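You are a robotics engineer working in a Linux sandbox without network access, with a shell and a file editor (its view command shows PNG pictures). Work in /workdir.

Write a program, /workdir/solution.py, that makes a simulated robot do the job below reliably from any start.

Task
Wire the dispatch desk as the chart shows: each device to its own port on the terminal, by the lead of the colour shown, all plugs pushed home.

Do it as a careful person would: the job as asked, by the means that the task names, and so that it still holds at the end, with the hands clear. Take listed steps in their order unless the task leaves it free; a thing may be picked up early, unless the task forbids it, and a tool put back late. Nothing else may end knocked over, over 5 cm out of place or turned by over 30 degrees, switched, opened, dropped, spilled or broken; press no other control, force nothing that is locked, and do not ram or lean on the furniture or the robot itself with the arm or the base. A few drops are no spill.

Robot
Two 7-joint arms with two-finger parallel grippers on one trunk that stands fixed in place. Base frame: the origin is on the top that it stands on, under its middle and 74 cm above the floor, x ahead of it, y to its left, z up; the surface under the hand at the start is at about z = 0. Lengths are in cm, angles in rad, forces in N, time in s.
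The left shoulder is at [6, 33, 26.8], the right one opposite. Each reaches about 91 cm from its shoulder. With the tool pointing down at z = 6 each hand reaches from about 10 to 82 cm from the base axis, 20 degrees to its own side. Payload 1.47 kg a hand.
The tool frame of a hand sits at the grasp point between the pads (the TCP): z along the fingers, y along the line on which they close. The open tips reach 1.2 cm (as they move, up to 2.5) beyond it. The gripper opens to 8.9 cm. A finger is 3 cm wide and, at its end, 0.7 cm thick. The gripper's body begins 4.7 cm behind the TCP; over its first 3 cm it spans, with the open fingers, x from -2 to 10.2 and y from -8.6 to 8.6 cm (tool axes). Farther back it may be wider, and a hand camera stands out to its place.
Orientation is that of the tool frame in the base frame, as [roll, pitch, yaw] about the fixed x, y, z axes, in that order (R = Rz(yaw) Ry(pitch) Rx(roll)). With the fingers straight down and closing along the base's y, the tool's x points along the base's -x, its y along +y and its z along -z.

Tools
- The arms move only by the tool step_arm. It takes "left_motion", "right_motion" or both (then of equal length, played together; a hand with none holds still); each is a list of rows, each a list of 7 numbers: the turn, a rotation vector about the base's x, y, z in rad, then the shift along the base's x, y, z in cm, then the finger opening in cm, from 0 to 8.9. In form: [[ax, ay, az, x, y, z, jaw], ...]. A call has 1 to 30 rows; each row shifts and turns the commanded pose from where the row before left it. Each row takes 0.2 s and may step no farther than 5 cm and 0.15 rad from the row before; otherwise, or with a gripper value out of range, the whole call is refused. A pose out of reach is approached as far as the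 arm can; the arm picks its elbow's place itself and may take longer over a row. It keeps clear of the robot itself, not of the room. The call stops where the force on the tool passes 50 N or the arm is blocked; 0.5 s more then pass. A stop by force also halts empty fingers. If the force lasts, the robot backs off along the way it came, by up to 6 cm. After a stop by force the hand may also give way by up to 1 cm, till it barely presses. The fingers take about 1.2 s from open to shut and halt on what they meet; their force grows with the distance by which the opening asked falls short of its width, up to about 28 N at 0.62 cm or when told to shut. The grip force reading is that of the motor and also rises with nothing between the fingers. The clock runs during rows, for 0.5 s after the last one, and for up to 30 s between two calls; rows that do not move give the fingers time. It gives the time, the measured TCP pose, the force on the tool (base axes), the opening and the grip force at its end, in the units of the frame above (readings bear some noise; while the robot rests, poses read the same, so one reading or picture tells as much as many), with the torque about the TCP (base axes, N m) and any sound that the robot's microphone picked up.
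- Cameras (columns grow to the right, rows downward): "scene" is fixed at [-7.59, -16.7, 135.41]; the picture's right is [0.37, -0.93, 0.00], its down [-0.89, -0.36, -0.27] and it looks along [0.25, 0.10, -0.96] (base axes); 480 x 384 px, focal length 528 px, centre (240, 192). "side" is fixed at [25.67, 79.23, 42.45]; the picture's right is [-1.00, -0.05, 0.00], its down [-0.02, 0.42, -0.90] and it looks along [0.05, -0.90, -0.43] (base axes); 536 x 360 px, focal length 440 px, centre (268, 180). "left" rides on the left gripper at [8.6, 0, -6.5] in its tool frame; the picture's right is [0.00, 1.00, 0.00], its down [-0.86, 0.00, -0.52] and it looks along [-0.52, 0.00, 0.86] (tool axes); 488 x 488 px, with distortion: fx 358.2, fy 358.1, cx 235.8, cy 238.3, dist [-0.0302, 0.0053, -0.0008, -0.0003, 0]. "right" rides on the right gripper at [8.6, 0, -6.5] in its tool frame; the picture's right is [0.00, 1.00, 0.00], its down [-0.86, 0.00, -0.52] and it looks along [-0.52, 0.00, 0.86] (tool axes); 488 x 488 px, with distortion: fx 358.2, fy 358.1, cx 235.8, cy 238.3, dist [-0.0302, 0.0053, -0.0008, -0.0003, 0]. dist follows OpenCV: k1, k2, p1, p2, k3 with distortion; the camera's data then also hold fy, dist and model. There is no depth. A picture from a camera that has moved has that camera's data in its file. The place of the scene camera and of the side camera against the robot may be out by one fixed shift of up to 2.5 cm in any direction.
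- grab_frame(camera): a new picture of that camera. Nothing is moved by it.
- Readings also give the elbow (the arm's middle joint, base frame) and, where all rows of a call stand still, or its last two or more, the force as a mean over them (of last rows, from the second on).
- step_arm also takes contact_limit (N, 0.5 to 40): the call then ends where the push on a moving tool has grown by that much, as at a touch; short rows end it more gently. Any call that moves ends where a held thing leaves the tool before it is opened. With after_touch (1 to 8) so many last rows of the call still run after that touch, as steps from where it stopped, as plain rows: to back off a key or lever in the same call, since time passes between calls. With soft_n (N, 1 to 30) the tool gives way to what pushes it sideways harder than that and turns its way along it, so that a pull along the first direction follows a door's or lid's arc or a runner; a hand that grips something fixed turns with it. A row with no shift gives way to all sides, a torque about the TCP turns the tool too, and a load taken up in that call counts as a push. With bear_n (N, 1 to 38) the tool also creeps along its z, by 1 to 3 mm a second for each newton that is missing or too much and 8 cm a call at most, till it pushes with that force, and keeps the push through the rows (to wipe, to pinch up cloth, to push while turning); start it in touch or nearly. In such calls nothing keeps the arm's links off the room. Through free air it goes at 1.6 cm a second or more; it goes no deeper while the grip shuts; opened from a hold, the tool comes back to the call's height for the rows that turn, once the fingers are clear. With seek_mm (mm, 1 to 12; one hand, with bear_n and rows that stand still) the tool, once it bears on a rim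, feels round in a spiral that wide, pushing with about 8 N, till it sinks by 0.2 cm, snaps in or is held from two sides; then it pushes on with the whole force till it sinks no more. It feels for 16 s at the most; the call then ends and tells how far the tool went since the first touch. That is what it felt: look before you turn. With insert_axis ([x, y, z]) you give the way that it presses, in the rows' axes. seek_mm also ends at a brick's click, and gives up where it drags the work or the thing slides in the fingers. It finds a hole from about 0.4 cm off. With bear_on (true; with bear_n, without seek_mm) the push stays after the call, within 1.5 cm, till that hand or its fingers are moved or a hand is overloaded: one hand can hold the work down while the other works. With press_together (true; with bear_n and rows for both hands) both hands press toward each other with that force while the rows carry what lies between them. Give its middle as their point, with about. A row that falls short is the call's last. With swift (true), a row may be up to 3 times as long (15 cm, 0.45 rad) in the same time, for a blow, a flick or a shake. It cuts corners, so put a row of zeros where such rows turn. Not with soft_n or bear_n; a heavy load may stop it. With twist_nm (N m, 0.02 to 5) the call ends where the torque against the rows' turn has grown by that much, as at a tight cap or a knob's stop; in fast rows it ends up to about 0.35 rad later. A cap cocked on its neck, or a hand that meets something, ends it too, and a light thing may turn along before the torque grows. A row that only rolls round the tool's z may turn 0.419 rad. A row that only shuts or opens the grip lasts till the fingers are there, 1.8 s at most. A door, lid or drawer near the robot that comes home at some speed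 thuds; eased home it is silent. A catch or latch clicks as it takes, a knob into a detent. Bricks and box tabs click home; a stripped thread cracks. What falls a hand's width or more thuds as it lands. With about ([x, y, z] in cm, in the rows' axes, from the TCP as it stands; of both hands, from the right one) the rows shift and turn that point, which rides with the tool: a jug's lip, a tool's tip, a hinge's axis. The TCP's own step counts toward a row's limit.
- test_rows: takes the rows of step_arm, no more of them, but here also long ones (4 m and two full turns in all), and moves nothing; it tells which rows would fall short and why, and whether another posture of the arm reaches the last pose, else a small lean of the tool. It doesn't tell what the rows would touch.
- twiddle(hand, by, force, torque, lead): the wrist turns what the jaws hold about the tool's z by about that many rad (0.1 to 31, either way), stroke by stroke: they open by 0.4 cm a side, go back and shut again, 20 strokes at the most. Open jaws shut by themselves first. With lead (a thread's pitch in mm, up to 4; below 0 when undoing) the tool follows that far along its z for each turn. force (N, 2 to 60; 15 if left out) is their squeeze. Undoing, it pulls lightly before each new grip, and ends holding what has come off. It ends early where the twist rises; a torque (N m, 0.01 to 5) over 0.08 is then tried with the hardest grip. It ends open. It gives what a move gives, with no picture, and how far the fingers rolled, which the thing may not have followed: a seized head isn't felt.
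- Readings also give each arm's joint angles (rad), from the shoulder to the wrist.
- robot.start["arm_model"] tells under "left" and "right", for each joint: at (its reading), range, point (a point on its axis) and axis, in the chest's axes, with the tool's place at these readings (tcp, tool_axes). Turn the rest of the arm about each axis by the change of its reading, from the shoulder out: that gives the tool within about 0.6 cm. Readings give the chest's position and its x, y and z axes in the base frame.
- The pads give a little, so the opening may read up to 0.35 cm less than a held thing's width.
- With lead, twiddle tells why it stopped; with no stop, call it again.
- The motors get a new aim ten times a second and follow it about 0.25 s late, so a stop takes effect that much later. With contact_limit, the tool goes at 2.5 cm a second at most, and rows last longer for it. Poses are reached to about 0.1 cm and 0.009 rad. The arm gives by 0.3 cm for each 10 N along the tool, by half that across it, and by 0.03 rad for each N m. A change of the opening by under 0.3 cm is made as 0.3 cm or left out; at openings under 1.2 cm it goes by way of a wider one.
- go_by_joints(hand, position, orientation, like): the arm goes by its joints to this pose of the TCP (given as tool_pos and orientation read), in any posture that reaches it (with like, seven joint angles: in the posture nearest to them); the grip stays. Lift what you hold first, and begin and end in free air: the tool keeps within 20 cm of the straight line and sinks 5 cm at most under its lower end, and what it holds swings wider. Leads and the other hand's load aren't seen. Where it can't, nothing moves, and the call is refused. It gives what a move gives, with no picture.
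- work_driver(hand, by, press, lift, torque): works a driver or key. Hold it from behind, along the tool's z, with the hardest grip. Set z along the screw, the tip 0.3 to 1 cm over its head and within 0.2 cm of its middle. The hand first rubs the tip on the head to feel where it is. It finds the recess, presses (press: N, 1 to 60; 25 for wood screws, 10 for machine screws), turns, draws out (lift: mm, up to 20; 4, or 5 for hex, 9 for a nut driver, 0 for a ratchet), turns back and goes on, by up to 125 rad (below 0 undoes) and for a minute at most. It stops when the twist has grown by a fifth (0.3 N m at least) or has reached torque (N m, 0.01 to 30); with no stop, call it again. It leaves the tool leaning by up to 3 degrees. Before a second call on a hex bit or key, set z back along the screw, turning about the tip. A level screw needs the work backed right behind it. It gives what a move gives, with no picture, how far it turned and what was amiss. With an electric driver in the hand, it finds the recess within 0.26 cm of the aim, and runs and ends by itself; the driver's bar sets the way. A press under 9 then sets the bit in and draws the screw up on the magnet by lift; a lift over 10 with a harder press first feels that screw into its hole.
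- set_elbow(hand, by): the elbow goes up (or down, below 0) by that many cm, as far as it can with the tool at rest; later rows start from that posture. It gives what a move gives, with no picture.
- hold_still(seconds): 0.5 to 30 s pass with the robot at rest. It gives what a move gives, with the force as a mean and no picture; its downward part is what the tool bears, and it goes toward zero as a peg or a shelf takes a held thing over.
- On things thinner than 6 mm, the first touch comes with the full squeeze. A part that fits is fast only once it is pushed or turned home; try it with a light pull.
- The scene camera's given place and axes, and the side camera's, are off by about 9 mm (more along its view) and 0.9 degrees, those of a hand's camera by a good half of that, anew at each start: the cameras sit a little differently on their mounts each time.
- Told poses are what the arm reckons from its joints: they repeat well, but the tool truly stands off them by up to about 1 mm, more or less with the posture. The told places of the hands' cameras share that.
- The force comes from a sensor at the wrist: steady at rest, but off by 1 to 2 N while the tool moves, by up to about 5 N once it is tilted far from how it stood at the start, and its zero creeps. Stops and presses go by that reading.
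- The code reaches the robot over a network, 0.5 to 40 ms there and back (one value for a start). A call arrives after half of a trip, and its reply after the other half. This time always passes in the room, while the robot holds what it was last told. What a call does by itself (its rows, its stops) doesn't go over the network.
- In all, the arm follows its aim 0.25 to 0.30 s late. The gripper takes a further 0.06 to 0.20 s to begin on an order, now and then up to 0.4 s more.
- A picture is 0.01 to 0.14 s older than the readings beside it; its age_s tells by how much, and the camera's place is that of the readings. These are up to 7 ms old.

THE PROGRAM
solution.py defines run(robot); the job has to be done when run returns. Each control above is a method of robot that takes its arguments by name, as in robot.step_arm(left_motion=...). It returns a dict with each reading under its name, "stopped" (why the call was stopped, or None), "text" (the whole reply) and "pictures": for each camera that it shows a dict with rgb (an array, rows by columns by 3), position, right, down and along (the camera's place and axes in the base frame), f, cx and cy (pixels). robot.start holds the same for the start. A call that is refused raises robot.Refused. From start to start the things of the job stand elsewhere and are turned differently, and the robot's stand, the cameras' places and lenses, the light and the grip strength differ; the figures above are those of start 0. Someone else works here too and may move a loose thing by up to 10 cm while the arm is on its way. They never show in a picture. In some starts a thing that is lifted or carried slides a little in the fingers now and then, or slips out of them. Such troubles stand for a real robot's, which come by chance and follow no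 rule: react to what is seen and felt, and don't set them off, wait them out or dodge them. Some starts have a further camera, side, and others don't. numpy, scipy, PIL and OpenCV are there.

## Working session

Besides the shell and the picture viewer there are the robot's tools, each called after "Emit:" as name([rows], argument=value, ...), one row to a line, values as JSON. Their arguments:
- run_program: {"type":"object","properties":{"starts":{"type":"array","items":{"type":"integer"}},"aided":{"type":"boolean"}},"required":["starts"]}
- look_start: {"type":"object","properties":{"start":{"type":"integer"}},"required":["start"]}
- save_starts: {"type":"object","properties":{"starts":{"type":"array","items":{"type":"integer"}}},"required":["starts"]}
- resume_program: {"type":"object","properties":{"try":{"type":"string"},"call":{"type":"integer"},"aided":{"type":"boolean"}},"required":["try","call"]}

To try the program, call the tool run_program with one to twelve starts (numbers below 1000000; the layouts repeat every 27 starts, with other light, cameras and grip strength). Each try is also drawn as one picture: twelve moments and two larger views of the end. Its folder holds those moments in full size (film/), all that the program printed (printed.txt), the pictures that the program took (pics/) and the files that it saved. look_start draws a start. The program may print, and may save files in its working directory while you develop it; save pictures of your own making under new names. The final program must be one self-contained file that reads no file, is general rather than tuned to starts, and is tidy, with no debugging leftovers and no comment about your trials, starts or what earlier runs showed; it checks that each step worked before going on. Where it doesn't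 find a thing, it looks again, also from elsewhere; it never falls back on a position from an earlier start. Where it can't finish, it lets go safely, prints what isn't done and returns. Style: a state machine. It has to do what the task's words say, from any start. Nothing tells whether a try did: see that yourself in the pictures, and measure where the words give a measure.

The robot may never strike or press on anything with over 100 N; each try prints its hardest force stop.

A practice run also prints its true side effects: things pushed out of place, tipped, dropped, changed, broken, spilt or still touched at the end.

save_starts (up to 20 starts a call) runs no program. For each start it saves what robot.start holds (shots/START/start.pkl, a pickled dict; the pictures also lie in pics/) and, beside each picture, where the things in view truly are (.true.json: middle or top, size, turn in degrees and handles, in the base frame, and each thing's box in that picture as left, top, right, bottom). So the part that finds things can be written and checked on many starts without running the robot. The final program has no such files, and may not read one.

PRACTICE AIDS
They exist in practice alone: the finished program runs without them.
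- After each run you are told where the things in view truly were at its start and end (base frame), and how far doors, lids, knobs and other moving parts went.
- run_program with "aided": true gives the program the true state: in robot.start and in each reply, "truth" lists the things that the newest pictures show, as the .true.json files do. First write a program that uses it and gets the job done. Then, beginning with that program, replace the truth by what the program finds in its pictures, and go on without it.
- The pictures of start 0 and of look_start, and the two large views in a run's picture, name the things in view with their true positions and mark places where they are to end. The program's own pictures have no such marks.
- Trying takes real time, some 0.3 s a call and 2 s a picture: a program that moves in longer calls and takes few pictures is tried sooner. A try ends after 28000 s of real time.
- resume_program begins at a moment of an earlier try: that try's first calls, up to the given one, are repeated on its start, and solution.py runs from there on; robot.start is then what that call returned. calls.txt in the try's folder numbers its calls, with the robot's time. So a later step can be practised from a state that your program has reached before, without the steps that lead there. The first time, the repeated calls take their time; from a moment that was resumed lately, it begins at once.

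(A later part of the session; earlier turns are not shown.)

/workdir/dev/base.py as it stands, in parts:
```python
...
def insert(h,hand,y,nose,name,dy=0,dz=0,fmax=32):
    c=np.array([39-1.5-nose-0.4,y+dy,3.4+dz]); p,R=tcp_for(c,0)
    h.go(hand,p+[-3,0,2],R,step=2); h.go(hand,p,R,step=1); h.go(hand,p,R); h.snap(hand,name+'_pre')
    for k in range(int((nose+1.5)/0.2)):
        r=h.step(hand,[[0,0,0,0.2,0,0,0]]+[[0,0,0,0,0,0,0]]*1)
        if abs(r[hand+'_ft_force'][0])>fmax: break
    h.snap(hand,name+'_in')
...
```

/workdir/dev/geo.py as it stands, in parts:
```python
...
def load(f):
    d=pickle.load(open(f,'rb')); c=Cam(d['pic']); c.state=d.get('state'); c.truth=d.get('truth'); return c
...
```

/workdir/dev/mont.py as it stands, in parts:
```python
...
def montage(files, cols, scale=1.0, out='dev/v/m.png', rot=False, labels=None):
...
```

```bash
cd /workdir && ls && ls src dev runs && cat src/a_head.py src/b_view.py
```

```text
dev
pics
runs
shots
solution.py
src
start0
dev:
ba.pkl
ba.py
base.py
finger.py
finger2.py
geo.py
lg.sh
mont.py
mounts.pkl
t_cal.py
v

runs:
003_start0
004_start0
004_start27
004_start54
005_start0
006_start0
007_start0
007_start108
007_start135
007_start27
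007_start54
007_start81

src:
a_head.py
b_view.py
"""Wire the dispatch desk as its chart shows.

Lengths are in cm, angles in rad unless a name says degrees, forces in N. The base frame has x
ahead, y to the left and z up; the desk top is z = 0. A plug's heading is the direction in which
its nose points; the sockets face the robot, so a plug goes in at heading 0.
"""
from dataclasses import dataclass, field

import cv2
import numpy as np
from scipy import ndimage, sparse
from scipy.optimize import least_squares
from scipy.sparse.csgraph import dijkstra
from scipy.spatial import cKDTree
from scipy.spatial.transform import Rotation

HANDS = ("left", "right")
SIDE = {"left": 1, "right": -1}
OTHER = {"left": "right", "right": "left"}
COLOURS = ("red", "yellow", "green", "blue", "white")
UP = np.array([0.0, 0.0, 1.0])

# The parts, as built.
BODY_HALF = np.array([1.5, 0.8, 0.8])     # plug body: along its axis, across, up
BODY_ROUNDING = 0.15
BOOT_END = 2.5                            # from the body's middle back to where the cable begins
CABLE_RADIUS = 0.2
SOCKET_SIZE = {"slot": (1.35, 0.6), "round": (0.7, 0.7), "jack": (1.32, 0.92)}
NOSE_LENGTH = {"slot": 0.9, "round": 1.0, "jack": 1.3}
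PORT_PITCH = 3.6

# The hand.
CAMERA_PLACE = np.array([8.6, 0.0, -6.5])
CAMERA_AXES = np.array([[0.0, 1.0, 0.0], [-0.85624, 0.0, -0.51658], [-0.51658, 0.0, 0.85624]])
FINGER_HALF_WIDTH = 1.6


def unit(heading):
    return np.array([np.cos(heading), np.sin(heading), 0.0])


def wrap(angle):
    return (angle + np.pi) % (2 * np.pi) - np.pi


def spin(axis, angle):
    return Rotation.from_euler(axis, angle).as_matrix()


def tool_axes(heading, lean=0.0, roll=0.0):
    """Tool pointing down with its camera behind it; lean swings the fingers toward the heading."""
    return spin("z", heading) @ spin("x", roll) @ spin("y", -lean) @ np.diag([-1.0, 1.0, -1.0])


def tip_reach(opening):
    """How far the finger tips stand beyond the TCP; the fingers swing on links 5.5 cm long."""
    return np.sqrt(5.5 ** 2 - (opening / 2 - 0.9) ** 2) - 3.13


def sample(image, uv, order=1):
    return ndimage.map_coordinates(image, [uv[..., 1], uv[..., 0]], order=order, mode="nearest")


# ------------------------------------------------------------------------------------ cameras

class View:
    """A picture of a hand camera, with the camera's true mounting applied to its told pose."""

    def __init__(self, picture, mount, opening):
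        self.rgb = np.asarray(picture["rgb"])
        self.opening = opening
        self.focal = np.array([picture["f"], picture.get("fy", picture["f"])], float)
        self.centre = np.array([picture["cx"], picture["cy"]], float)
        self.dist = np.array(picture.get("dist", np.zeros(5)), float)
        told = np.array([picture["right"], picture["down"], picture["along"]], float)
        self.tool_axes = Rotation.from_matrix(told.T @ CAMERA_AXES).as_matrix()
        self.tool_place = np.array(picture["position"], float) - self.tool_axes @ CAMERA_PLACE
        self.set_mount(mount)

    def set_mount(self, mount):
        """mount: shift and rotation vector of the camera against its told pose, in its own axes."""
        self.place = self.from_tool(CAMERA_PLACE + mount[:3] @ CAMERA_AXES)
        self.axes = Rotation.from_rotvec(mount[3:6]).as_matrix().T @ CAMERA_AXES @ self.tool_axes.T

    def from_tool(self, points):
        return self.tool_place + points @ self.tool_axes.T

    def project(self, points):
        local = (points - self.place) @ self.axes.T
        depth = np.maximum(local[..., 2], 1e-3)
        x, y = np.clip(local[..., 0] / depth, -1.5, 1.5), np.clip(local[..., 1] / depth, -1.5, 1.5)
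        k1, k2, p1, p2, k3 = self.dist
        r2 = x * x + y * y
        gain = 1 + r2 * (k1 + r2 * (k2 + r2 * k3))
        bent = np.stack([x * gain + 2 * p1 * x * y + p2 * (r2 + 2 * x * x),
                         y * gain + 2 * p2 * x * y + p1 * (r2 + 2 * y * y)], -1)
        return bent * self.focal + self.centre

    def rays(self, uv):
        matrix = np.array([[self.focal[0], 0, self.centre[0]], [0, self.focal[1], self.centre[1]], [0, 0, 1]])
        flat = cv2.undistortPoints(np.asarray(uv, float).reshape(-1, 1, 2), matrix, self.dist)[:, 0]
        return (np.c_[flat, np.ones(len(flat))] @ self.axes).reshape(np.shape(uv)[:-1] + (3,))

    def onto_plane(self, uv, axis, level):
        rays = self.rays(uv)
        return self.place + rays * ((level - self.place[axis]) / rays[..., axis])[..., None]

    def warp(self, image, points):
        uv = self.project(points).astype(np.float32)
        return cv2.remap(image, uv[..., 0], uv[..., 1], cv2.INTER_LINEAR)

    def clear_of_fingers(self, margin=0.15):
        """Mask of the pixels that the hand's own fingers don't cover."""
        mask = np.ones(self.rgb.shape[:2], np.uint8)
        blocks = (((-1.6, 1.6), (0.0, 0.72), (-4.0, 0.0)), ((-0.8, 0.8), (0.7, 1.45), (-4.0, -0.8)),
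                  ((-1.7, 1.7), (0.4, 2.1), (-5.2, -3.5)), ((-1.7, 1.7), (1.0, 4.5), (-7.5, -5.0)))
        for sign in (1, -1):
            for spans in blocks:
                grown = [(low - margin, high + margin) for low, high in spans]
                corners = np.stack(np.meshgrid(*grown), -1).reshape(-1, 3)
                corners = (corners + [0, self.opening / 2, tip_reach(self.opening)]) * [1, sign, 1]
                outline = cv2.convexHull(self.project(self.from_tool(corners)).astype(np.int32))
                cv2.fillConvexPoly(mask, outline, 0)
        mask[:2], mask[-2:], mask[:, :2], mask[:, -2:] = 0, 0, 0, 0
        return mask


def edge_offsets(strength, spots):
    """Where each row of strength peaks, to a fraction of the spacing of spots, and how high."""
    rows = np.arange(len(strength))
    best = np.clip(strength.argmax(1), 1, len(spots) - 2)
    before, peak, after = (strength[rows, best + k] for k in (-1, 0, 1))
    shift = np.clip(0.5 * (before - after) / np.minimum(before - 2 * peak + after, -1e-9), -1, 1)
    inner = (peak >= before) & (peak >= after)
    return spots[best] + shift * (spots[1] - spots[0]), peak * inner


# Outline edges of one finger, from the middle of its pad's tip: ends and outward direction.
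FINGER_EDGES = (((1.498, 0.30, 0.0), (1.498, 0.58, 0.0), (0, 0, 1)),
                ((-1.1, 0.012, 0.013), (1.0, 0.012, 0.013), (0, -1, 1)),
                ((-1.469, 0.012, -3.2), (-1.469, 0.012, -0.35), (0, -1, 0)),
                ((1.588, 0.706, -1.1), (1.588, 0.706, -0.35), (0, 1, 0)))


def finger_outline(view, opening):
    """Points on the fingers' outline in the picture, with their outward normals."""
    points, along, outward = [], [], []
    for sign in (1, -1):
        mirror = np.array([1, sign, 1])
        for start, end, normal in FINGER_EDGES:
            count = max(6, int(np.linalg.norm(np.subtract(end, start)) / 0.15))
            points.append((np.linspace(start, end, count) + [0, opening / 2, tip_reach(opening)]) * mirror)
            along.append(np.tile(np.subtract(end, start) * mirror, (count, 1)))
            outward.append(np.tile(normal * mirror, (count, 1)))
    points, along, outward = np.vstack(points), np.vstack(along), np.vstack(outward)
    uv = view.project(view.from_tool(points))
    tangent = view.project(view.from_tool(points + 0.01 * along)) - uv
    normals = np.c_[-tangent[:, 1], tangent[:, 0]] / np.linalg.norm(tangent, axis=1, keepdims=True)
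    normals *= np.sign(np.sum(normals * (view.project(view.from_tool(points + 0.01 * outward)) - uv), 1))[:, None]
    return points, uv, normals


def calibrate_mount(views):
    """Find how a hand's camera sits on its mount from the outline of the hand's black fingers."""
    greys = [view.rgb.astype(np.float32).mean(2) for view in views]
    steps = np.arange(-1.8, 1.81, 0.12)
    shifts = np.stack(np.meshgrid(steps, steps, steps), -1).reshape(-1, 3)
    score = np.zeros(len(shifts))
    for view, grey in zip(views, greys):
        view.set_mount(np.zeros(6))
        points, _, normals = finger_outline(view, view.opening)
        shade = np.log(cv2.GaussianBlur(grey, (0, 0), 2.0) + 10)
        uv = view.project(view.from_tool(points[::3])[None] - (shifts @ view.axes)[:, None])
        contrast = sample(shade, uv + 4 * normals[::3], 0) - sample(shade, uv - 4 * normals[::3], 0)
        score += np.clip(contrast, -0.3, 0.6).mean(1)
    guess = np.r_[shifts[score.argmax()], np.zeros(3 + len(views))]
    smooth = [cv2.GaussianBlur(grey, (0, 0), 0.8) for grey in greys]

    def outlines(params):
        for view, slack in zip(views, params[6:]):
            view.set_mount(params[:6])
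            yield finger_outline(view, view.opening + slack)[1:]

    for reach in (7, 4, 2.5):
        spots = np.arange(-reach, reach + 0.01, 0.5)
        seen = []
        for grey, (uv, normals) in zip(smooth, outlines(guess)):
            profile = sample(grey, uv[:, None] + spots[:, None] * normals[:, None], 3)
            offsets, peaks = edge_offsets(np.gradient(profile, axis=1), spots)
            good = (peaks > 3) & (uv.min(1) > reach) & (uv.max(1) < len(grey) - reach)
            seen.append((uv + offsets[:, None] * normals, normals, good))

        def misfit(params):
            gaps = np.concatenate([np.sum((uv - found) * normals, 1)[good]
                                   for (uv, _), (found, normals, good) in zip(outlines(params), seen)])
            robust = np.sign(gaps) * np.sqrt(np.log1p((gaps / (0.12 * reach)) ** 2))
            return np.r_[robust / 2, params[:3] / 0.6, params[3:6] / 0.005, params[6:] / 0.03]

        fit = least_squares(misfit, guess, x_scale=np.r_[[0.1] * 3, [0.005] * 3, [0.03] * len(views)])
        guess = fit.x
    for view in views:
        view.set_mount(guess[:6])
    total = sum(len(good) for _, _, good in seen)
    return guess[:6], np.sum(np.abs(fit.fun[:-len(guess)]) < 0.5) / total
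```

```bash
cd /workdir && cat dev/base.py && cat dev/geo.py dev/mont.py && cat solution.py | head -80
```

```text
import time, pickle, os
import numpy as np, cv2
from scipy.spatial.transform import Rotation as Rot

def tool_R(yaw=0.0, lean=0.0):
    down = np.diag([-1.0, 1.0, -1.0])
    return Rot.from_euler('z', yaw).as_matrix() @ Rot.from_euler('y', -lean).as_matrix() @ down

LOG=open('log.txt','w',buffering=1)
def log(*a): print(*a,file=LOG)
class H:
    def __init__(s, robot):
        s.r = robot; s.last = robot.start; s.n = 0
        s.jaw = {h: s.last[h + '_gripper_width'] for h in ('left', 'right')}
    def pose(s, h):
        return np.array(s.last[h + '_tool_pos'], float), Rot.from_euler('xyz', s.last[h + '_orientation']).as_matrix()
    def rows(s, h, p, R, jaw=None, step=4.0, turn=0.12):
        p0, R0 = s.pose(h)
        if jaw is not None: s.jaw[h] = jaw
        d = np.array(p, float) - p0; w = Rot.from_matrix(R @ R0.T).as_rotvec()
        n = max(1, int(np.ceil(max(np.linalg.norm(d) / step, np.linalg.norm(w) / turn))))
        return [[*map(float, w / n), *map(float, d / n), float(min(8.9, s.jaw[h]))]] * n
    def step(s, h, rows, **kw):
        t = time.time()
        for i in range(0, len(rows), 30):
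            s.last = s.r.step_arm(**{h + '_motion': rows[i:i + 30]}, **kw)
            if s.last['stopped']: break
        l = s.last
        log(f"[{l['clock']}] {h} pos {l[h+'_tool_pos']} ori {l[h+'_orientation']} F {l[h+'_ft_force']} T {l[h+'_ft_torque']} w {l[h+'_gripper_width']} g {l[h+'_grasp_force']} stop={l['stopped']} real {time.time()-t:.1f}")
        extra=[t for t in l['text'].split('\n') if not t.startswith(('clock','left_','right_','chest','left joints','right joints'))]
        if extra: log('    ',extra)
        return l
    def go(s, h, p, R, jaw=None, step=4.0, turn=0.12, **kw):
        return s.step(h, s.rows(h, p, R, jaw, step, turn), **kw)
    def snap(s, cam, name):
        t = time.time()
        r = s.r.grab_frame(camera=cam)
        pic = dict(r['pictures'][cam])
        d = dict(pic=pic, state={k: v for k, v in s.last.items() if k not in ('pictures',)}, truth=r.get('truth'))
        pickle.dump(d, open(f'{name}.pkl', 'wb'))
        cv2.imwrite(f'{name}.png', pic['rgb'][..., ::-1])
        log('snap', name, 'real %.1f' % (time.time() - t))
        return pic

def RR(yaw, lean, roll=0):
    return Rot.from_euler('z', np.radians(yaw)).as_matrix() @ Rot.from_euler('x', np.radians(roll)).as_matrix() @ tool_R(0, np.radians(lean))
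LEAN=12
def tcp_for(c, yaw, lean=LEAN):
    R=RR(yaw,lean); f=np.array([np.cos(np.radians(yaw)),np.sin(np.radians(yaw)),0])
    tip=np.array(c,float)-0.42*f+[0,0,0.1+1.6*np.sin(np.radians(lean))-0.8]
    return tip-2.37*R[:,2],R
def plugs(h,col,cam='scene'):
    t=h.r.grab_frame(camera=cam)['truth']
    out=[x for x in t if x['name']==col+' plug']
    for x in out: log('   truth',{k:v for k,v in x.items() if k!='box'})
    return out
def still(h,hand,n=3,jaw=None,**kw):
    if jaw is not None: h.jaw[hand]=jaw
    return h.step(hand,[[0,0,0,0,0,0,h.jaw[hand]]]*n,**kw)
def pick(h,hand,c,yaw,name):
    p,R=tcp_for(c,yaw)
    h.go(hand,p+[0,0,12],R,3.0)
    h.go(hand,p+[0,0,3],R); h.snap(hand,name+'_above')
    h.go(hand,p,R,step=1.0,contact_limit=8)
    still(h,hand,1,0.0); still(h,hand,2); h.snap(hand,name+'_grip')
    h.go(hand,p+[0,0,5],R,step=1.5); h.snap(hand,name+'_lift')

NOSE=dict(yellow=1.3,white=1.0,red=.9,green=.9,blue=.9)
def park(h,hand):
    sg=1 if hand=='left' else -1
    p,R=h.pose(hand)
    if p[2]<20: h.go(hand,[min(p[0],32),p[1],25],R)
    h.go(hand,[30,sg*33,30],RR(sg*30,0),8.9)
    h.go(hand,[20,sg*58,30],RR(sg*60,0),8.9)
def pick_true(h,hand,col,which,name):
    t=plugs(h,col); t=which(t); yaw=(t['yaw']+90+180)%360-180
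    c=np.array(t['centre'])+(1-NOSE[col])/2*np.array([np.cos(np.radians(yaw)),np.sin(np.radians(yaw)),0]); c[2]=0.8
    sg=1 if hand=='left' else -1
    h.go(hand,[30,sg*30,25],RR(sg*45,0))
    h.go(hand,[c[0],c[1],22],RR(yaw,0))
    pick(h,hand,c,yaw,name)
def insert(h,hand,y,nose,name,dy=0,dz=0,fmax=32):
    c=np.array([39-1.5-nose-0.4,y+dy,3.4+dz]); p,R=tcp_for(c,0)
    h.go(hand,p+[-3,0,2],R,step=2); h.go(hand,p,R,step=1); h.go(hand,p,R); h.snap(hand,name+'_pre')
    for k in range(int((nose+1.5)/0.2)):
        r=h.step(hand,[[0,0,0,0.2,0,0,0]]+[[0,0,0,0,0,0,0]]*1)
        if abs(r[hand+'_ft_force'][0])>fmax: break
    h.snap(hand,name+'_in')
def release(h,hand,name):
    p,R=h.pose(hand); h.go(hand,p,R)
    still(h,hand,1,2.4); h.snap(hand,name+'_open')
    p,R=h.pose(hand); h.go(hand,p+[-1,0,8],R,step=1.5); h.snap(hand,name+'_done')
import numpy as np, cv2, pickle, json
class Cam:
    def __init__(s,p):
        s.p=np.array(p['position'],float); s.R=np.array([p['right'],p['down'],p['along']],float)
        u,_,vt=np.linalg.svd(s.R); s.R=u@vt
        s.K=np.array([[p['f'],0,p['cx']],[0,p.get('fy',p['f']),p['cy']],[0,0,1.]])
        s.d=np.array(p.get('dist',np.zeros(5)),float); s.rgb=p.get('rgb')
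    def proj(s,X):
        X=np.asarray(X,float); sh=X.shape[:-1]
        c=(X.reshape(-1,3)-s.p)@s.R.T
        x=c[:,0]/c[:,2]; y=c[:,1]/c[:,2]; r2=x*x+y*y
        k1,k2,p1,p2,k3=s.d
        k=1+r2*(k1+r2*(k2+r2*k3))
        xd=x*k+2*p1*x*y+p2*(r2+2*x*x); yd=y*k+p1*(r2+2*y*y)+2*p2*x*y
        return np.stack([xd*s.K[0,0]+s.K[0,2],yd*s.K[1,1]+s.K[1,2]],-1).reshape(*sh,2)
    def ray(s,uv):
        uv=np.asarray(uv,float); sh=uv.shape[:-1]
        n=cv2.undistortPoints(uv.reshape(-1,1,2),s.K,s.d).reshape(-1,2)
        d=np.c_[n,np.ones(len(n))]@s.R
        return (d/np.linalg.norm(d,axis=1,keepdims=True)).reshape(*sh,3)
    def hit(s,uv,axis,val):
        d=s.ray(uv); t=(val-s.p[axis])/d[...,axis]
        return s.p+d*t[...,None]
def load(f):
    d=pickle.load(open(f,'rb')); c=Cam(d['pic']); c.state=d.get('state'); c.truth=d.get('truth'); return c
def loadpic(stem):
    p=json.load(open(stem+'.json')); p['rgb']=cv2.imread(stem+'.png')[...,::-1].copy(); return Cam(p)
def warp(c,X):
    uv=c.proj(X).astype(np.float32)
    return cv2.remap(c.rgb,uv[...,0],uv[...,1],cv2.INTER_CUBIC)
def front(c,x,y0,y1,z0,z1,res=0.025):
    Y,Z=np.meshgrid(np.arange(y1,y0,-res),np.arange(z1,z0,-res))
    return warp(c,np.stack([np.full_like(Y,x),Y,Z],-1))
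def top(c,z,x0,x1,y0,y1,res=0.05):
    Y,X=np.meshgrid(np.arange(y1,y0,-res),np.arange(x1,x0,-res))
    return warp(c,np.stack([X,Y,np.full_like(Y,z)],-1))
def tri(cs,uvs):
    A=np.zeros((3,3));b=np.zeros(3)
    for c,uv in zip(cs,uvs):
        d=c.ray(uv); M=np.eye(3)-np.outer(d,d); A+=M; b+=M@c.p
    return np.linalg.solve(A,b)
import sys, cv2, numpy as np
def montage(files, cols, scale=1.0, out='dev/v/m.png', rot=False, labels=None):
    ims=[]
    for i,f in enumerate(files):
        im=cv2.imread(f) if isinstance(f,str) else f
        if rot: im=im[::-1,::-1].copy()
        im=cv2.resize(im,None,fx=scale,fy=scale,interpolation=cv2.INTER_CUBIC if scale>1 else cv2.INTER_AREA)
        if labels: cv2.putText(im,str(labels[i]),(4,16),0,0.55,(0,255,255),2)
        ims.append(im)
    h=max(i.shape[0] for i in ims); w=max(i.shape[1] for i in ims)
    rows=(len(ims)+cols-1)//cols
    M=np.zeros((rows*h,cols*w,3),np.uint8)
    for k,im in enumerate(ims):
        r,c=divmod(k,cols); M[r*h:r*h+im.shape[0],c*w:c*w+im.shape[1]]=im
    cv2.imwrite(out,M)
import time, pickle, os
import numpy as np, cv2
from scipy.spatial.transform import Rotation as Rot

def tool_R(yaw=0.0, lean=0.0):
    down = np.diag([-1.0, 1.0, -1.0])
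    return Rot.from_euler('z', yaw).as_matrix() @ Rot.from_euler('y', -lean).as_matrix() @ down

LOG=open('log.txt','w',buffering=1)
def log(*a): print(*a,file=LOG)
class H:
    def __init__(s, robot):
        s.r = robot; s.last = robot.start; s.n = 0
        s.jaw = {h: s.last[h + '_gripper_width'] for h in ('left', 'right')}
    def pose(s, h):
        return np.array(s.last[h + '_tool_pos'], float), Rot.from_euler('xyz', s.last[h + '_orientation']).as_matrix()
    def rows(s, h, p, R, jaw=None, step=4.0, turn=0.12):
        p0, R0 = s.pose(h)
        if jaw is not None: s.jaw[h] = jaw
        d = np.array(p, float) - p0; w = Rot.from_matrix(R @ R0.T).as_rotvec()
        n = max(1, int(np.ceil(max(np.linalg.norm(d) / step, np.linalg.norm(w) / turn))))
        return [[*map(float, w / n), *map(float, d / n), float(min(8.9, s.jaw[h]))]] * n
    def step(s, h, rows, **kw):
        t = time.time()
        for i in range(0, len(rows), 30):
            s.last = s.r.step_arm(**{h + '_motion': rows[i:i + 30]}, **kw)
            if s.last['stopped']: break
        l = s.last
        log(f"[{l['clock']}] {h} pos {l[h+'_tool_pos']} ori {l[h+'_orientation']} F {l[h+'_ft_force']} T {l[h+'_ft_torque']} w {l[h+'_gripper_width']} g {l[h+'_grasp_force']} stop={l['stopped']} real {time.time()-t:.1f}")
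        extra=[t for t in l['text'].split('\n') if not t.startswith(('clock','left_','right_','chest','left joints','right joints'))]
        if extra: log('    ',extra)
        return l
    def go(s, h, p, R, jaw=None, step=4.0, turn=0.12, **kw):
        return s.step(h, s.rows(h, p, R, jaw, step, turn), **kw)
    def snap(s, cam, name):
        t = time.time()
        r = s.r.grab_frame(camera=cam)
        pic = dict(r['pictures'][cam])
        d = dict(pic=pic, state={k: v for k, v in s.last.items() if k not in ('pictures',)}, truth=r.get('truth'))
        pickle.dump(d, open(f'{name}.pkl', 'wb'))
        cv2.imwrite(f'{name}.png', pic['rgb'][..., ::-1])
        log('snap', name, 'real %.1f' % (time.time() - t))
        return pic

def RR(yaw, lean, roll=0):
    return Rot.from_euler('z', np.radians(yaw)).as_matrix() @ Rot.from_euler('x', np.radians(roll)).as_matrix() @ tool_R(0, np.radians(lean))
LEAN=12
def tcp_for(c, yaw, lean=LEAN):
    R=RR(yaw,lean); f=np.array([np.cos(np.radians(yaw)),np.sin(np.radians(yaw)),0])
    tip=np.array(c,float)-0.42*f+[0,0,0.1+1.6*np.sin(np.radians(lean))-0.8]
    return tip-2.37*R[:,2],R
def plugs(h,col,cam='scene'):
    t=h.r.grab_frame(camera=cam)['truth']
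    out=[x for x in t if x['name']==col+' plug']
    for x in out: log('   truth',{k:v for k,v in x.items() if k!='box'})
    return out
def still(h,hand,n=3,jaw=None,**kw):
    if jaw is not None: h.jaw[hand]=jaw
    return h.step(hand,[[0,0,0,0,0,0,h.jaw[hand]]]*n,**kw)
def pick(h,hand,c,yaw,name):
    p,R=tcp_for(c,yaw)
    h.go(hand,p+[0,0,12],R,3.0)
    h.go(hand,p+[0,0,3],R); h.snap(hand,name+'_above')
    h.go(hand,p,R,step=1.0,contact_limit=8)
    still(h,hand,1,0.0); still(h,hand,2); h.snap(hand,name+'_grip')
    h.go(hand,p+[0,0,5],R,step=1.5); h.snap(hand,name+'_lift')

NOSE=dict(yellow=1.3,white=1.0,red=.9,green=.9,blue=.9)
def park(h,hand):
    sg=1 if hand=='left' else -1
    p,R=h.pose(hand)
    if p[2]<20: h.go(hand,[min(p[0],32),p[1],25],R)
    h.go(hand,[30,sg*33,30],RR(sg*30,0),8.9)
    h.go(hand,[20,sg*58,30],RR(sg*60,0),8.9)
def pick_true(h,hand,col,which,name):
    t=plugs(h,col); t=which(t); yaw=(t['yaw']+90+180)%360-180
    c=np.array(t['centre'])+(1-NOSE[col])/2*np.array([np.cos(np.radians(yaw)),np.sin(np.radians(yaw)),0]); c[2]=0.8
    sg=1 if hand=='left' else -1
    h.go(hand,[30,sg*30,25],RR(sg*45,0))
    h.go(hand,[c[0],c[1],22],RR(yaw,0))
```

View /workdir/start0/pics/000_scene.png

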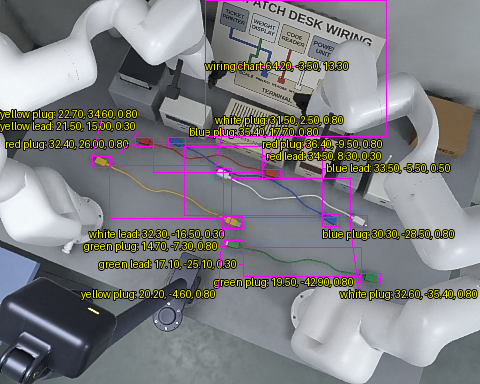

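```bash
cd /workdir && ls runs/003_start0 runs/004_start0 | head -120; ls shots/1 shots/1/pics; python3 -c "
import json,glob
print(json.dumps(json.load(open(glob.glob('shots/1/pics/*scene*.true.json')[0])))[:2500])"
```

```text
runs/003_start0:
calls.txt
film
film.png
front_l_-6.pkl
front_l_-6.png
front_l_16.pkl
front_l_16.png
front_l_2.pkl
front_l_2.png
front_l_32.pkl
front_l_32.png
front_r_-19.pkl
front_r_-19.png
front_r_-28.pkl
front_r_-28.png
front_r_-38.pkl
front_r_-38.png
front_r_-6.pkl
front_r_-6.png
pics
printed.txt
red_back.pkl
red_back.png
red_front.pkl
red_front.png
scene.pkl
scene.png
side.pkl
side.png
solution.py
white_front.pkl
white_front.png
yellow_back.pkl
yellow_back.png
yellow_front.pkl
yellow_front.png

runs/004_start0:
ba_left_0.pkl
ba_left_0.png
ba_left_1.pkl
ba_left_1.png
ba_left_10.pkl
ba_left_10.png
ba_left_11.pkl
ba_left_11.png
ba_left_2.pkl
ba_left_2.png
ba_left_3.pkl
ba_left_3.png
ba_left_4.pkl
ba_left_4.png
ba_left_5.pkl
ba_left_5.png
ba_left_6.pkl
ba_left_6.png
ba_left_7.pkl
ba_left_7.png
ba_left_8.pkl
ba_left_8.png
ba_left_9.pkl
ba_left_9.png
ba_right_0.pkl
ba_right_0.png
ba_right_1.pkl
ba_right_1.png
ba_right_10.pkl
ba_right_10.png
ba_right_11.pkl
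ba_right_11.png
ba_right_2.pkl
ba_right_2.png
ba_right_3.pkl
ba_right_3.png
ba_right_4.pkl
ba_right_4.png
ba_right_5.pkl
ba_right_5.png
ba_right_6.pkl
ba_right_6.png
ba_right_7.pkl
ba_right_7.png
ba_right_8.pkl
ba_right_8.png
ba_right_9.pkl
ba_right_9.png
calls.txt
film
film.png
jaw_left_0.pkl
jaw_left_0.png
jaw_left_1.7.pkl
jaw_left_1.7.png
jaw_left_2.6.pkl
jaw_left_2.6.png
jaw_left_3.5.pkl
jaw_left_3.5.png
jaw_left_5.pkl
jaw_left_5.png
jaw_left_7.pkl
jaw_left_7.png
jaw_left_8.9.pkl
jaw_left_8.9.png
jaw_right_0.pkl
jaw_right_0.png
jaw_right_1.7.pkl
jaw_right_1.7.png
jaw_right_2.6.pkl
jaw_right_2.6.png
jaw_right_3.5.pkl
jaw_right_3.5.png
jaw_right_5.pkl
jaw_right_5.png
jaw_right_7.pkl
jaw_right_7.png
jaw_right_8.9.pkl
jaw_right_8.9.png
other_0.pkl
other_0.png
shots/1:
pics
start.pkl

shots/1/pics:
000_left.json
000_left.png
000_left.true.json
000_right.json
000_right.png
000_right.true.json
000_scene.json
000_scene.png
000_scene.true.json
000_side.json
000_side.png
000_side.true.json
{"time_s": 0.0, "things": [{"name": "blue lead", "centre": [27.3, 2.3, 0.3], "corners": [[27.5, 23.4, 0.8], [26.2, -18.7, 0.8], [26.2, -18.7, 0.8], [27.5, 23.4, 0.8]], "top_z": 0.8, "box": [180, 118, 283, 232]}, {"name": "blue plug", "centre": [27.5, 25.6, 0.8], "size": [1.7, 1.6, 4.9], "yaw": 0.0, "tilt": 90, "foot_top_z": [0.0, 1.6], "box": [168, 106, 181, 119]}, {"name": "blue plug", "centre": [25.9, -20.9, 0.8], "size": [1.7, 1.6, 4.9], "yaw": 172.0, "tilt": 90, "foot_top_z": [0.0, 1.6], "box": [282, 231, 296, 249]}, {"name": "green lead", "centre": [30.3, -36.0, 0.3], "corners": [[25.1, -50.9, 0.8], [25.1, -50.9, 0.8], [35.1, -21.1, 0.8], [35.1, -21.1, 0.8]], "top_z": 0.8, "box": [315, 217, 376, 334]}, {"name": "green plug", "centre": [35.3, -18.9, 0.8], "size": [1.7, 1.6, 4.9], "yaw":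 -6.0, "tilt": 90, "foot_top_z": [0.0, 1.6], "box": [302, 201, 316, 217]}, {"name": "green plug", "centre": [24.6, -53.1, 0.8], "size": [1.7, 1.6, 4.9], "yaw": 166.0, "tilt": 90, "foot_top_z": [0.0, 1.6], "box": [374, 333, 389, 354]}, {"name": "red lead", "centre": [34.1, 15.4, 0.3], "corners": [[33.7, 31.1, 0.8], [34.5, -0.3, 0.8], [34.5, -0.3, 0.8], [33.7, 31.1, 0.8]], "top_z": 0.8, "box": [179, 87, 257, 161]}, {"name": "red plug", "centre": [33.6, 33.3, 0.8], "size": [1.7, 1.6, 4.9], "yaw": 1.0, "tilt": 90, "foot_top_z": [0.0, 1.6], "box": [167, 75, 180, 88]}, {"name": "red plug", "centre": [34.5, -2.6, 0.8], "size": [1.7, 1.6, 4.9], "yaw": -179.0, "tilt": 90, "foot_top_z": [0.0, 1.6], "box": [256, 161, 272, 175]}, {"name": "white lead", "centre": [31.9, -30.8, 0.4], "corners": [[31.0, -13.7, 0.8], [31.8, -47.7, 0.8], [31.8, -47.7, 0.8], [31.0, -13.7, 0.8]], "top_z": 0.8, "box": [283, 206, 384, 304]}, {"name": "white plug", "centre": [31.0, -11.5, 0.8], "size": [1.7, 1.6, 5.0], "yaw": 1.0, "tilt": 90, "foot_top_z": [0.0, 1.6], "box": [270, 193, 285, 207]}, {"name": "white plug", "centre": [31.3, -49.9, 0.8], "size": [1.7, 1.6, 5.0], "yaw": 168.0, "tilt": 90, "foot_top_z": [0.0, 1.6], "box": [383, 303, 397, 322]}, {"name": "yellow lead", "centre": [24.7, 25.8, 0.3], "corners": [[19.8, 9.3, 0.8], [19.8, 9.3, 0.8], [29.7, 42.3, 0.8], [29.7, 42.3, 0.8]], "top_z": 0.8, "box": [143, 70, 192, 170]}, {"name": "yellow plug", "centre": [30.4, 44.6, 0.8], "size": [1.7, 1.6, 5.3], "yaw": -17.0, "tilt": 90, "foot_top_z": [0.0, 1.6], "box": [135, 55, 145, 71]}, {"name": "yellow plug", "centre": [19.1, 7.0, 0.8], "size": [1.7, 1.6, 5.3], "yaw": 163.0, "tilt": 90, "foot_top_z": [0.0,
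```

```bash
cd /workdir && python3 -c "
import sys; sys.path.insert(0,'dev')
from mont import montage
import pickle
fs=['front_l_32','front_l_16','front_l_2','front_r_-6','front_r_-19','front_r_-28']
for f in fs:
    d=pickle.load(open(f'runs/003_start0/{f}.pkl','rb')); h='left' if '_l_' in f else 'right'
    print(f,d['state'][h+'_tool_pos'],d['state'][h+'_orientation'],d['pic']['position'])
montage([f'runs/003_start0/{f}.png' for f in fs],3,1.0,'dev/v/m.png',rot=True)
"
```

```text
front_l_32 [35.97, 32.04, 8.0] [-3.14, 0.258, 3.14] [26.   32.02 12.1 ]
front_l_16 [36.11, 16.04, 7.98] [3.136, 0.262, -3.14] [26.13 15.95 12.09]
front_l_2 [35.95, 1.93, 8.02] [3.142, 0.264, -3.136] [25.97  1.84 12.12]
front_r_-6 [36.03, -5.97, 8.02] [-3.14, 0.26, 3.14] [26.   -5.95 12.05]
front_r_-19 [35.99, -18.95, 8.0] [-3.14, 0.262, 3.142] [ 25.99 -18.97  12.05]
front_r_-28 [36.02, -27.97, 8.03] [-3.136, 0.264, 3.142] [ 26.   -27.96  12.06]
```

View /workdir/dev/v/m.png

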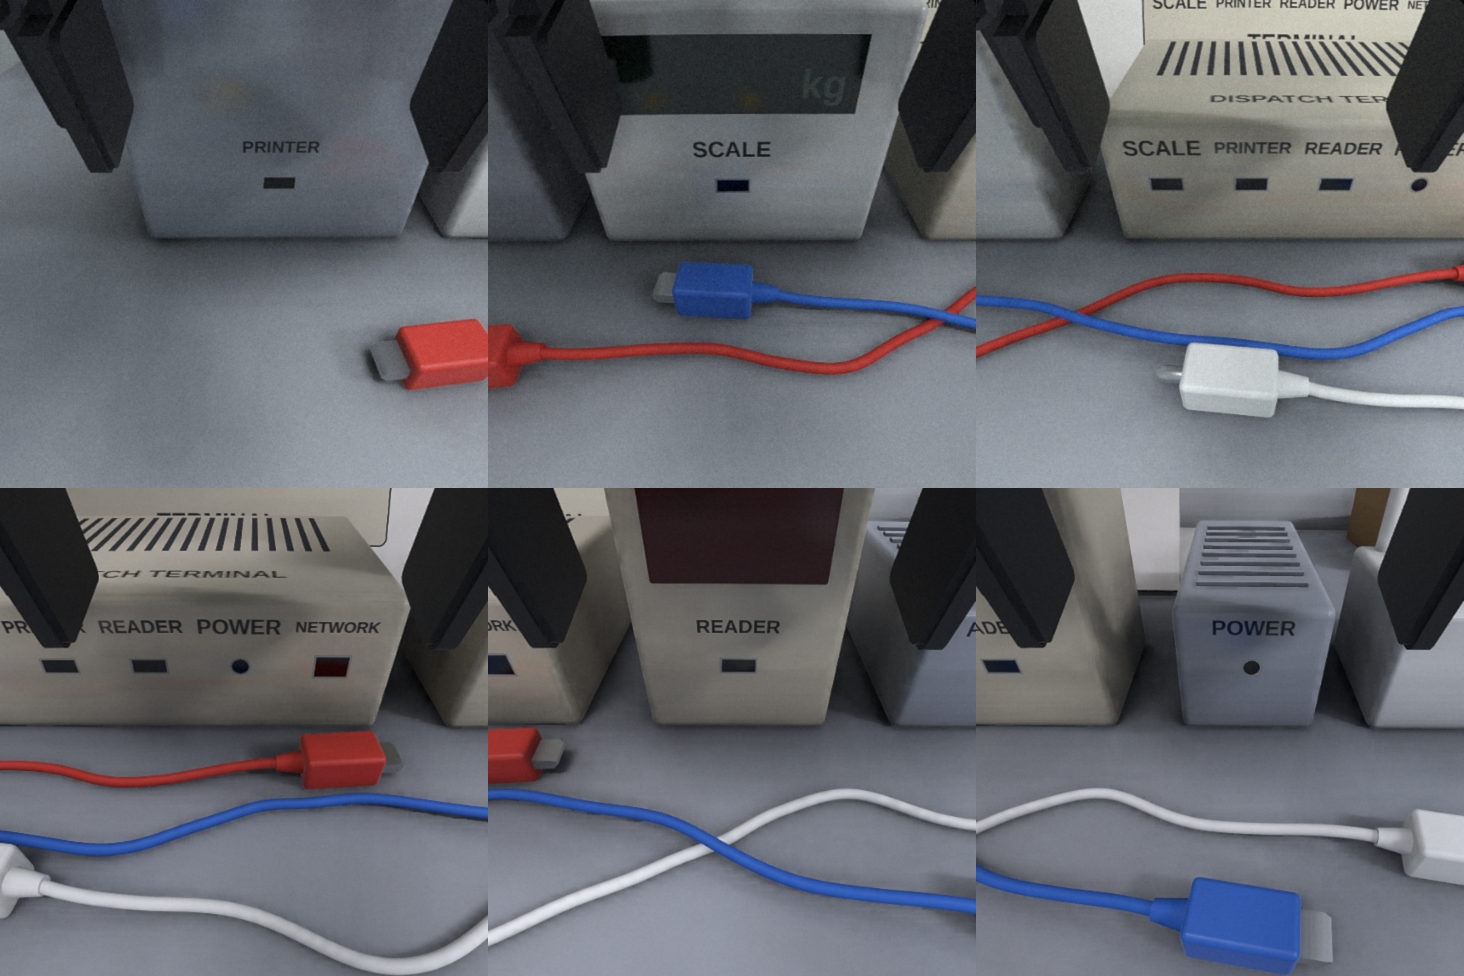

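```bash
cd /workdir && python3 -c "
import sys; sys.path.insert(0,'dev')
from mont import montage
montage([f'shots/{i}/pics/000_left.png' for i in range(27)],7,0.45,'dev/v/m.png',rot=True,labels=list(range(27)))
import json,glob,numpy as np
P=[]
for i in range(27):
    for f in glob.glob(f'shots/{i}/pics/*.true.json'):
        for t in json.load(open(f))['things']:
            if 'plug' in t['name']: P.append(t['centre'])
P=np.array(P); print(P.min(0),P.max(0))
"
```

```text
[  7.5 -61.1   0.8] [41.6 71.   1. ]
```

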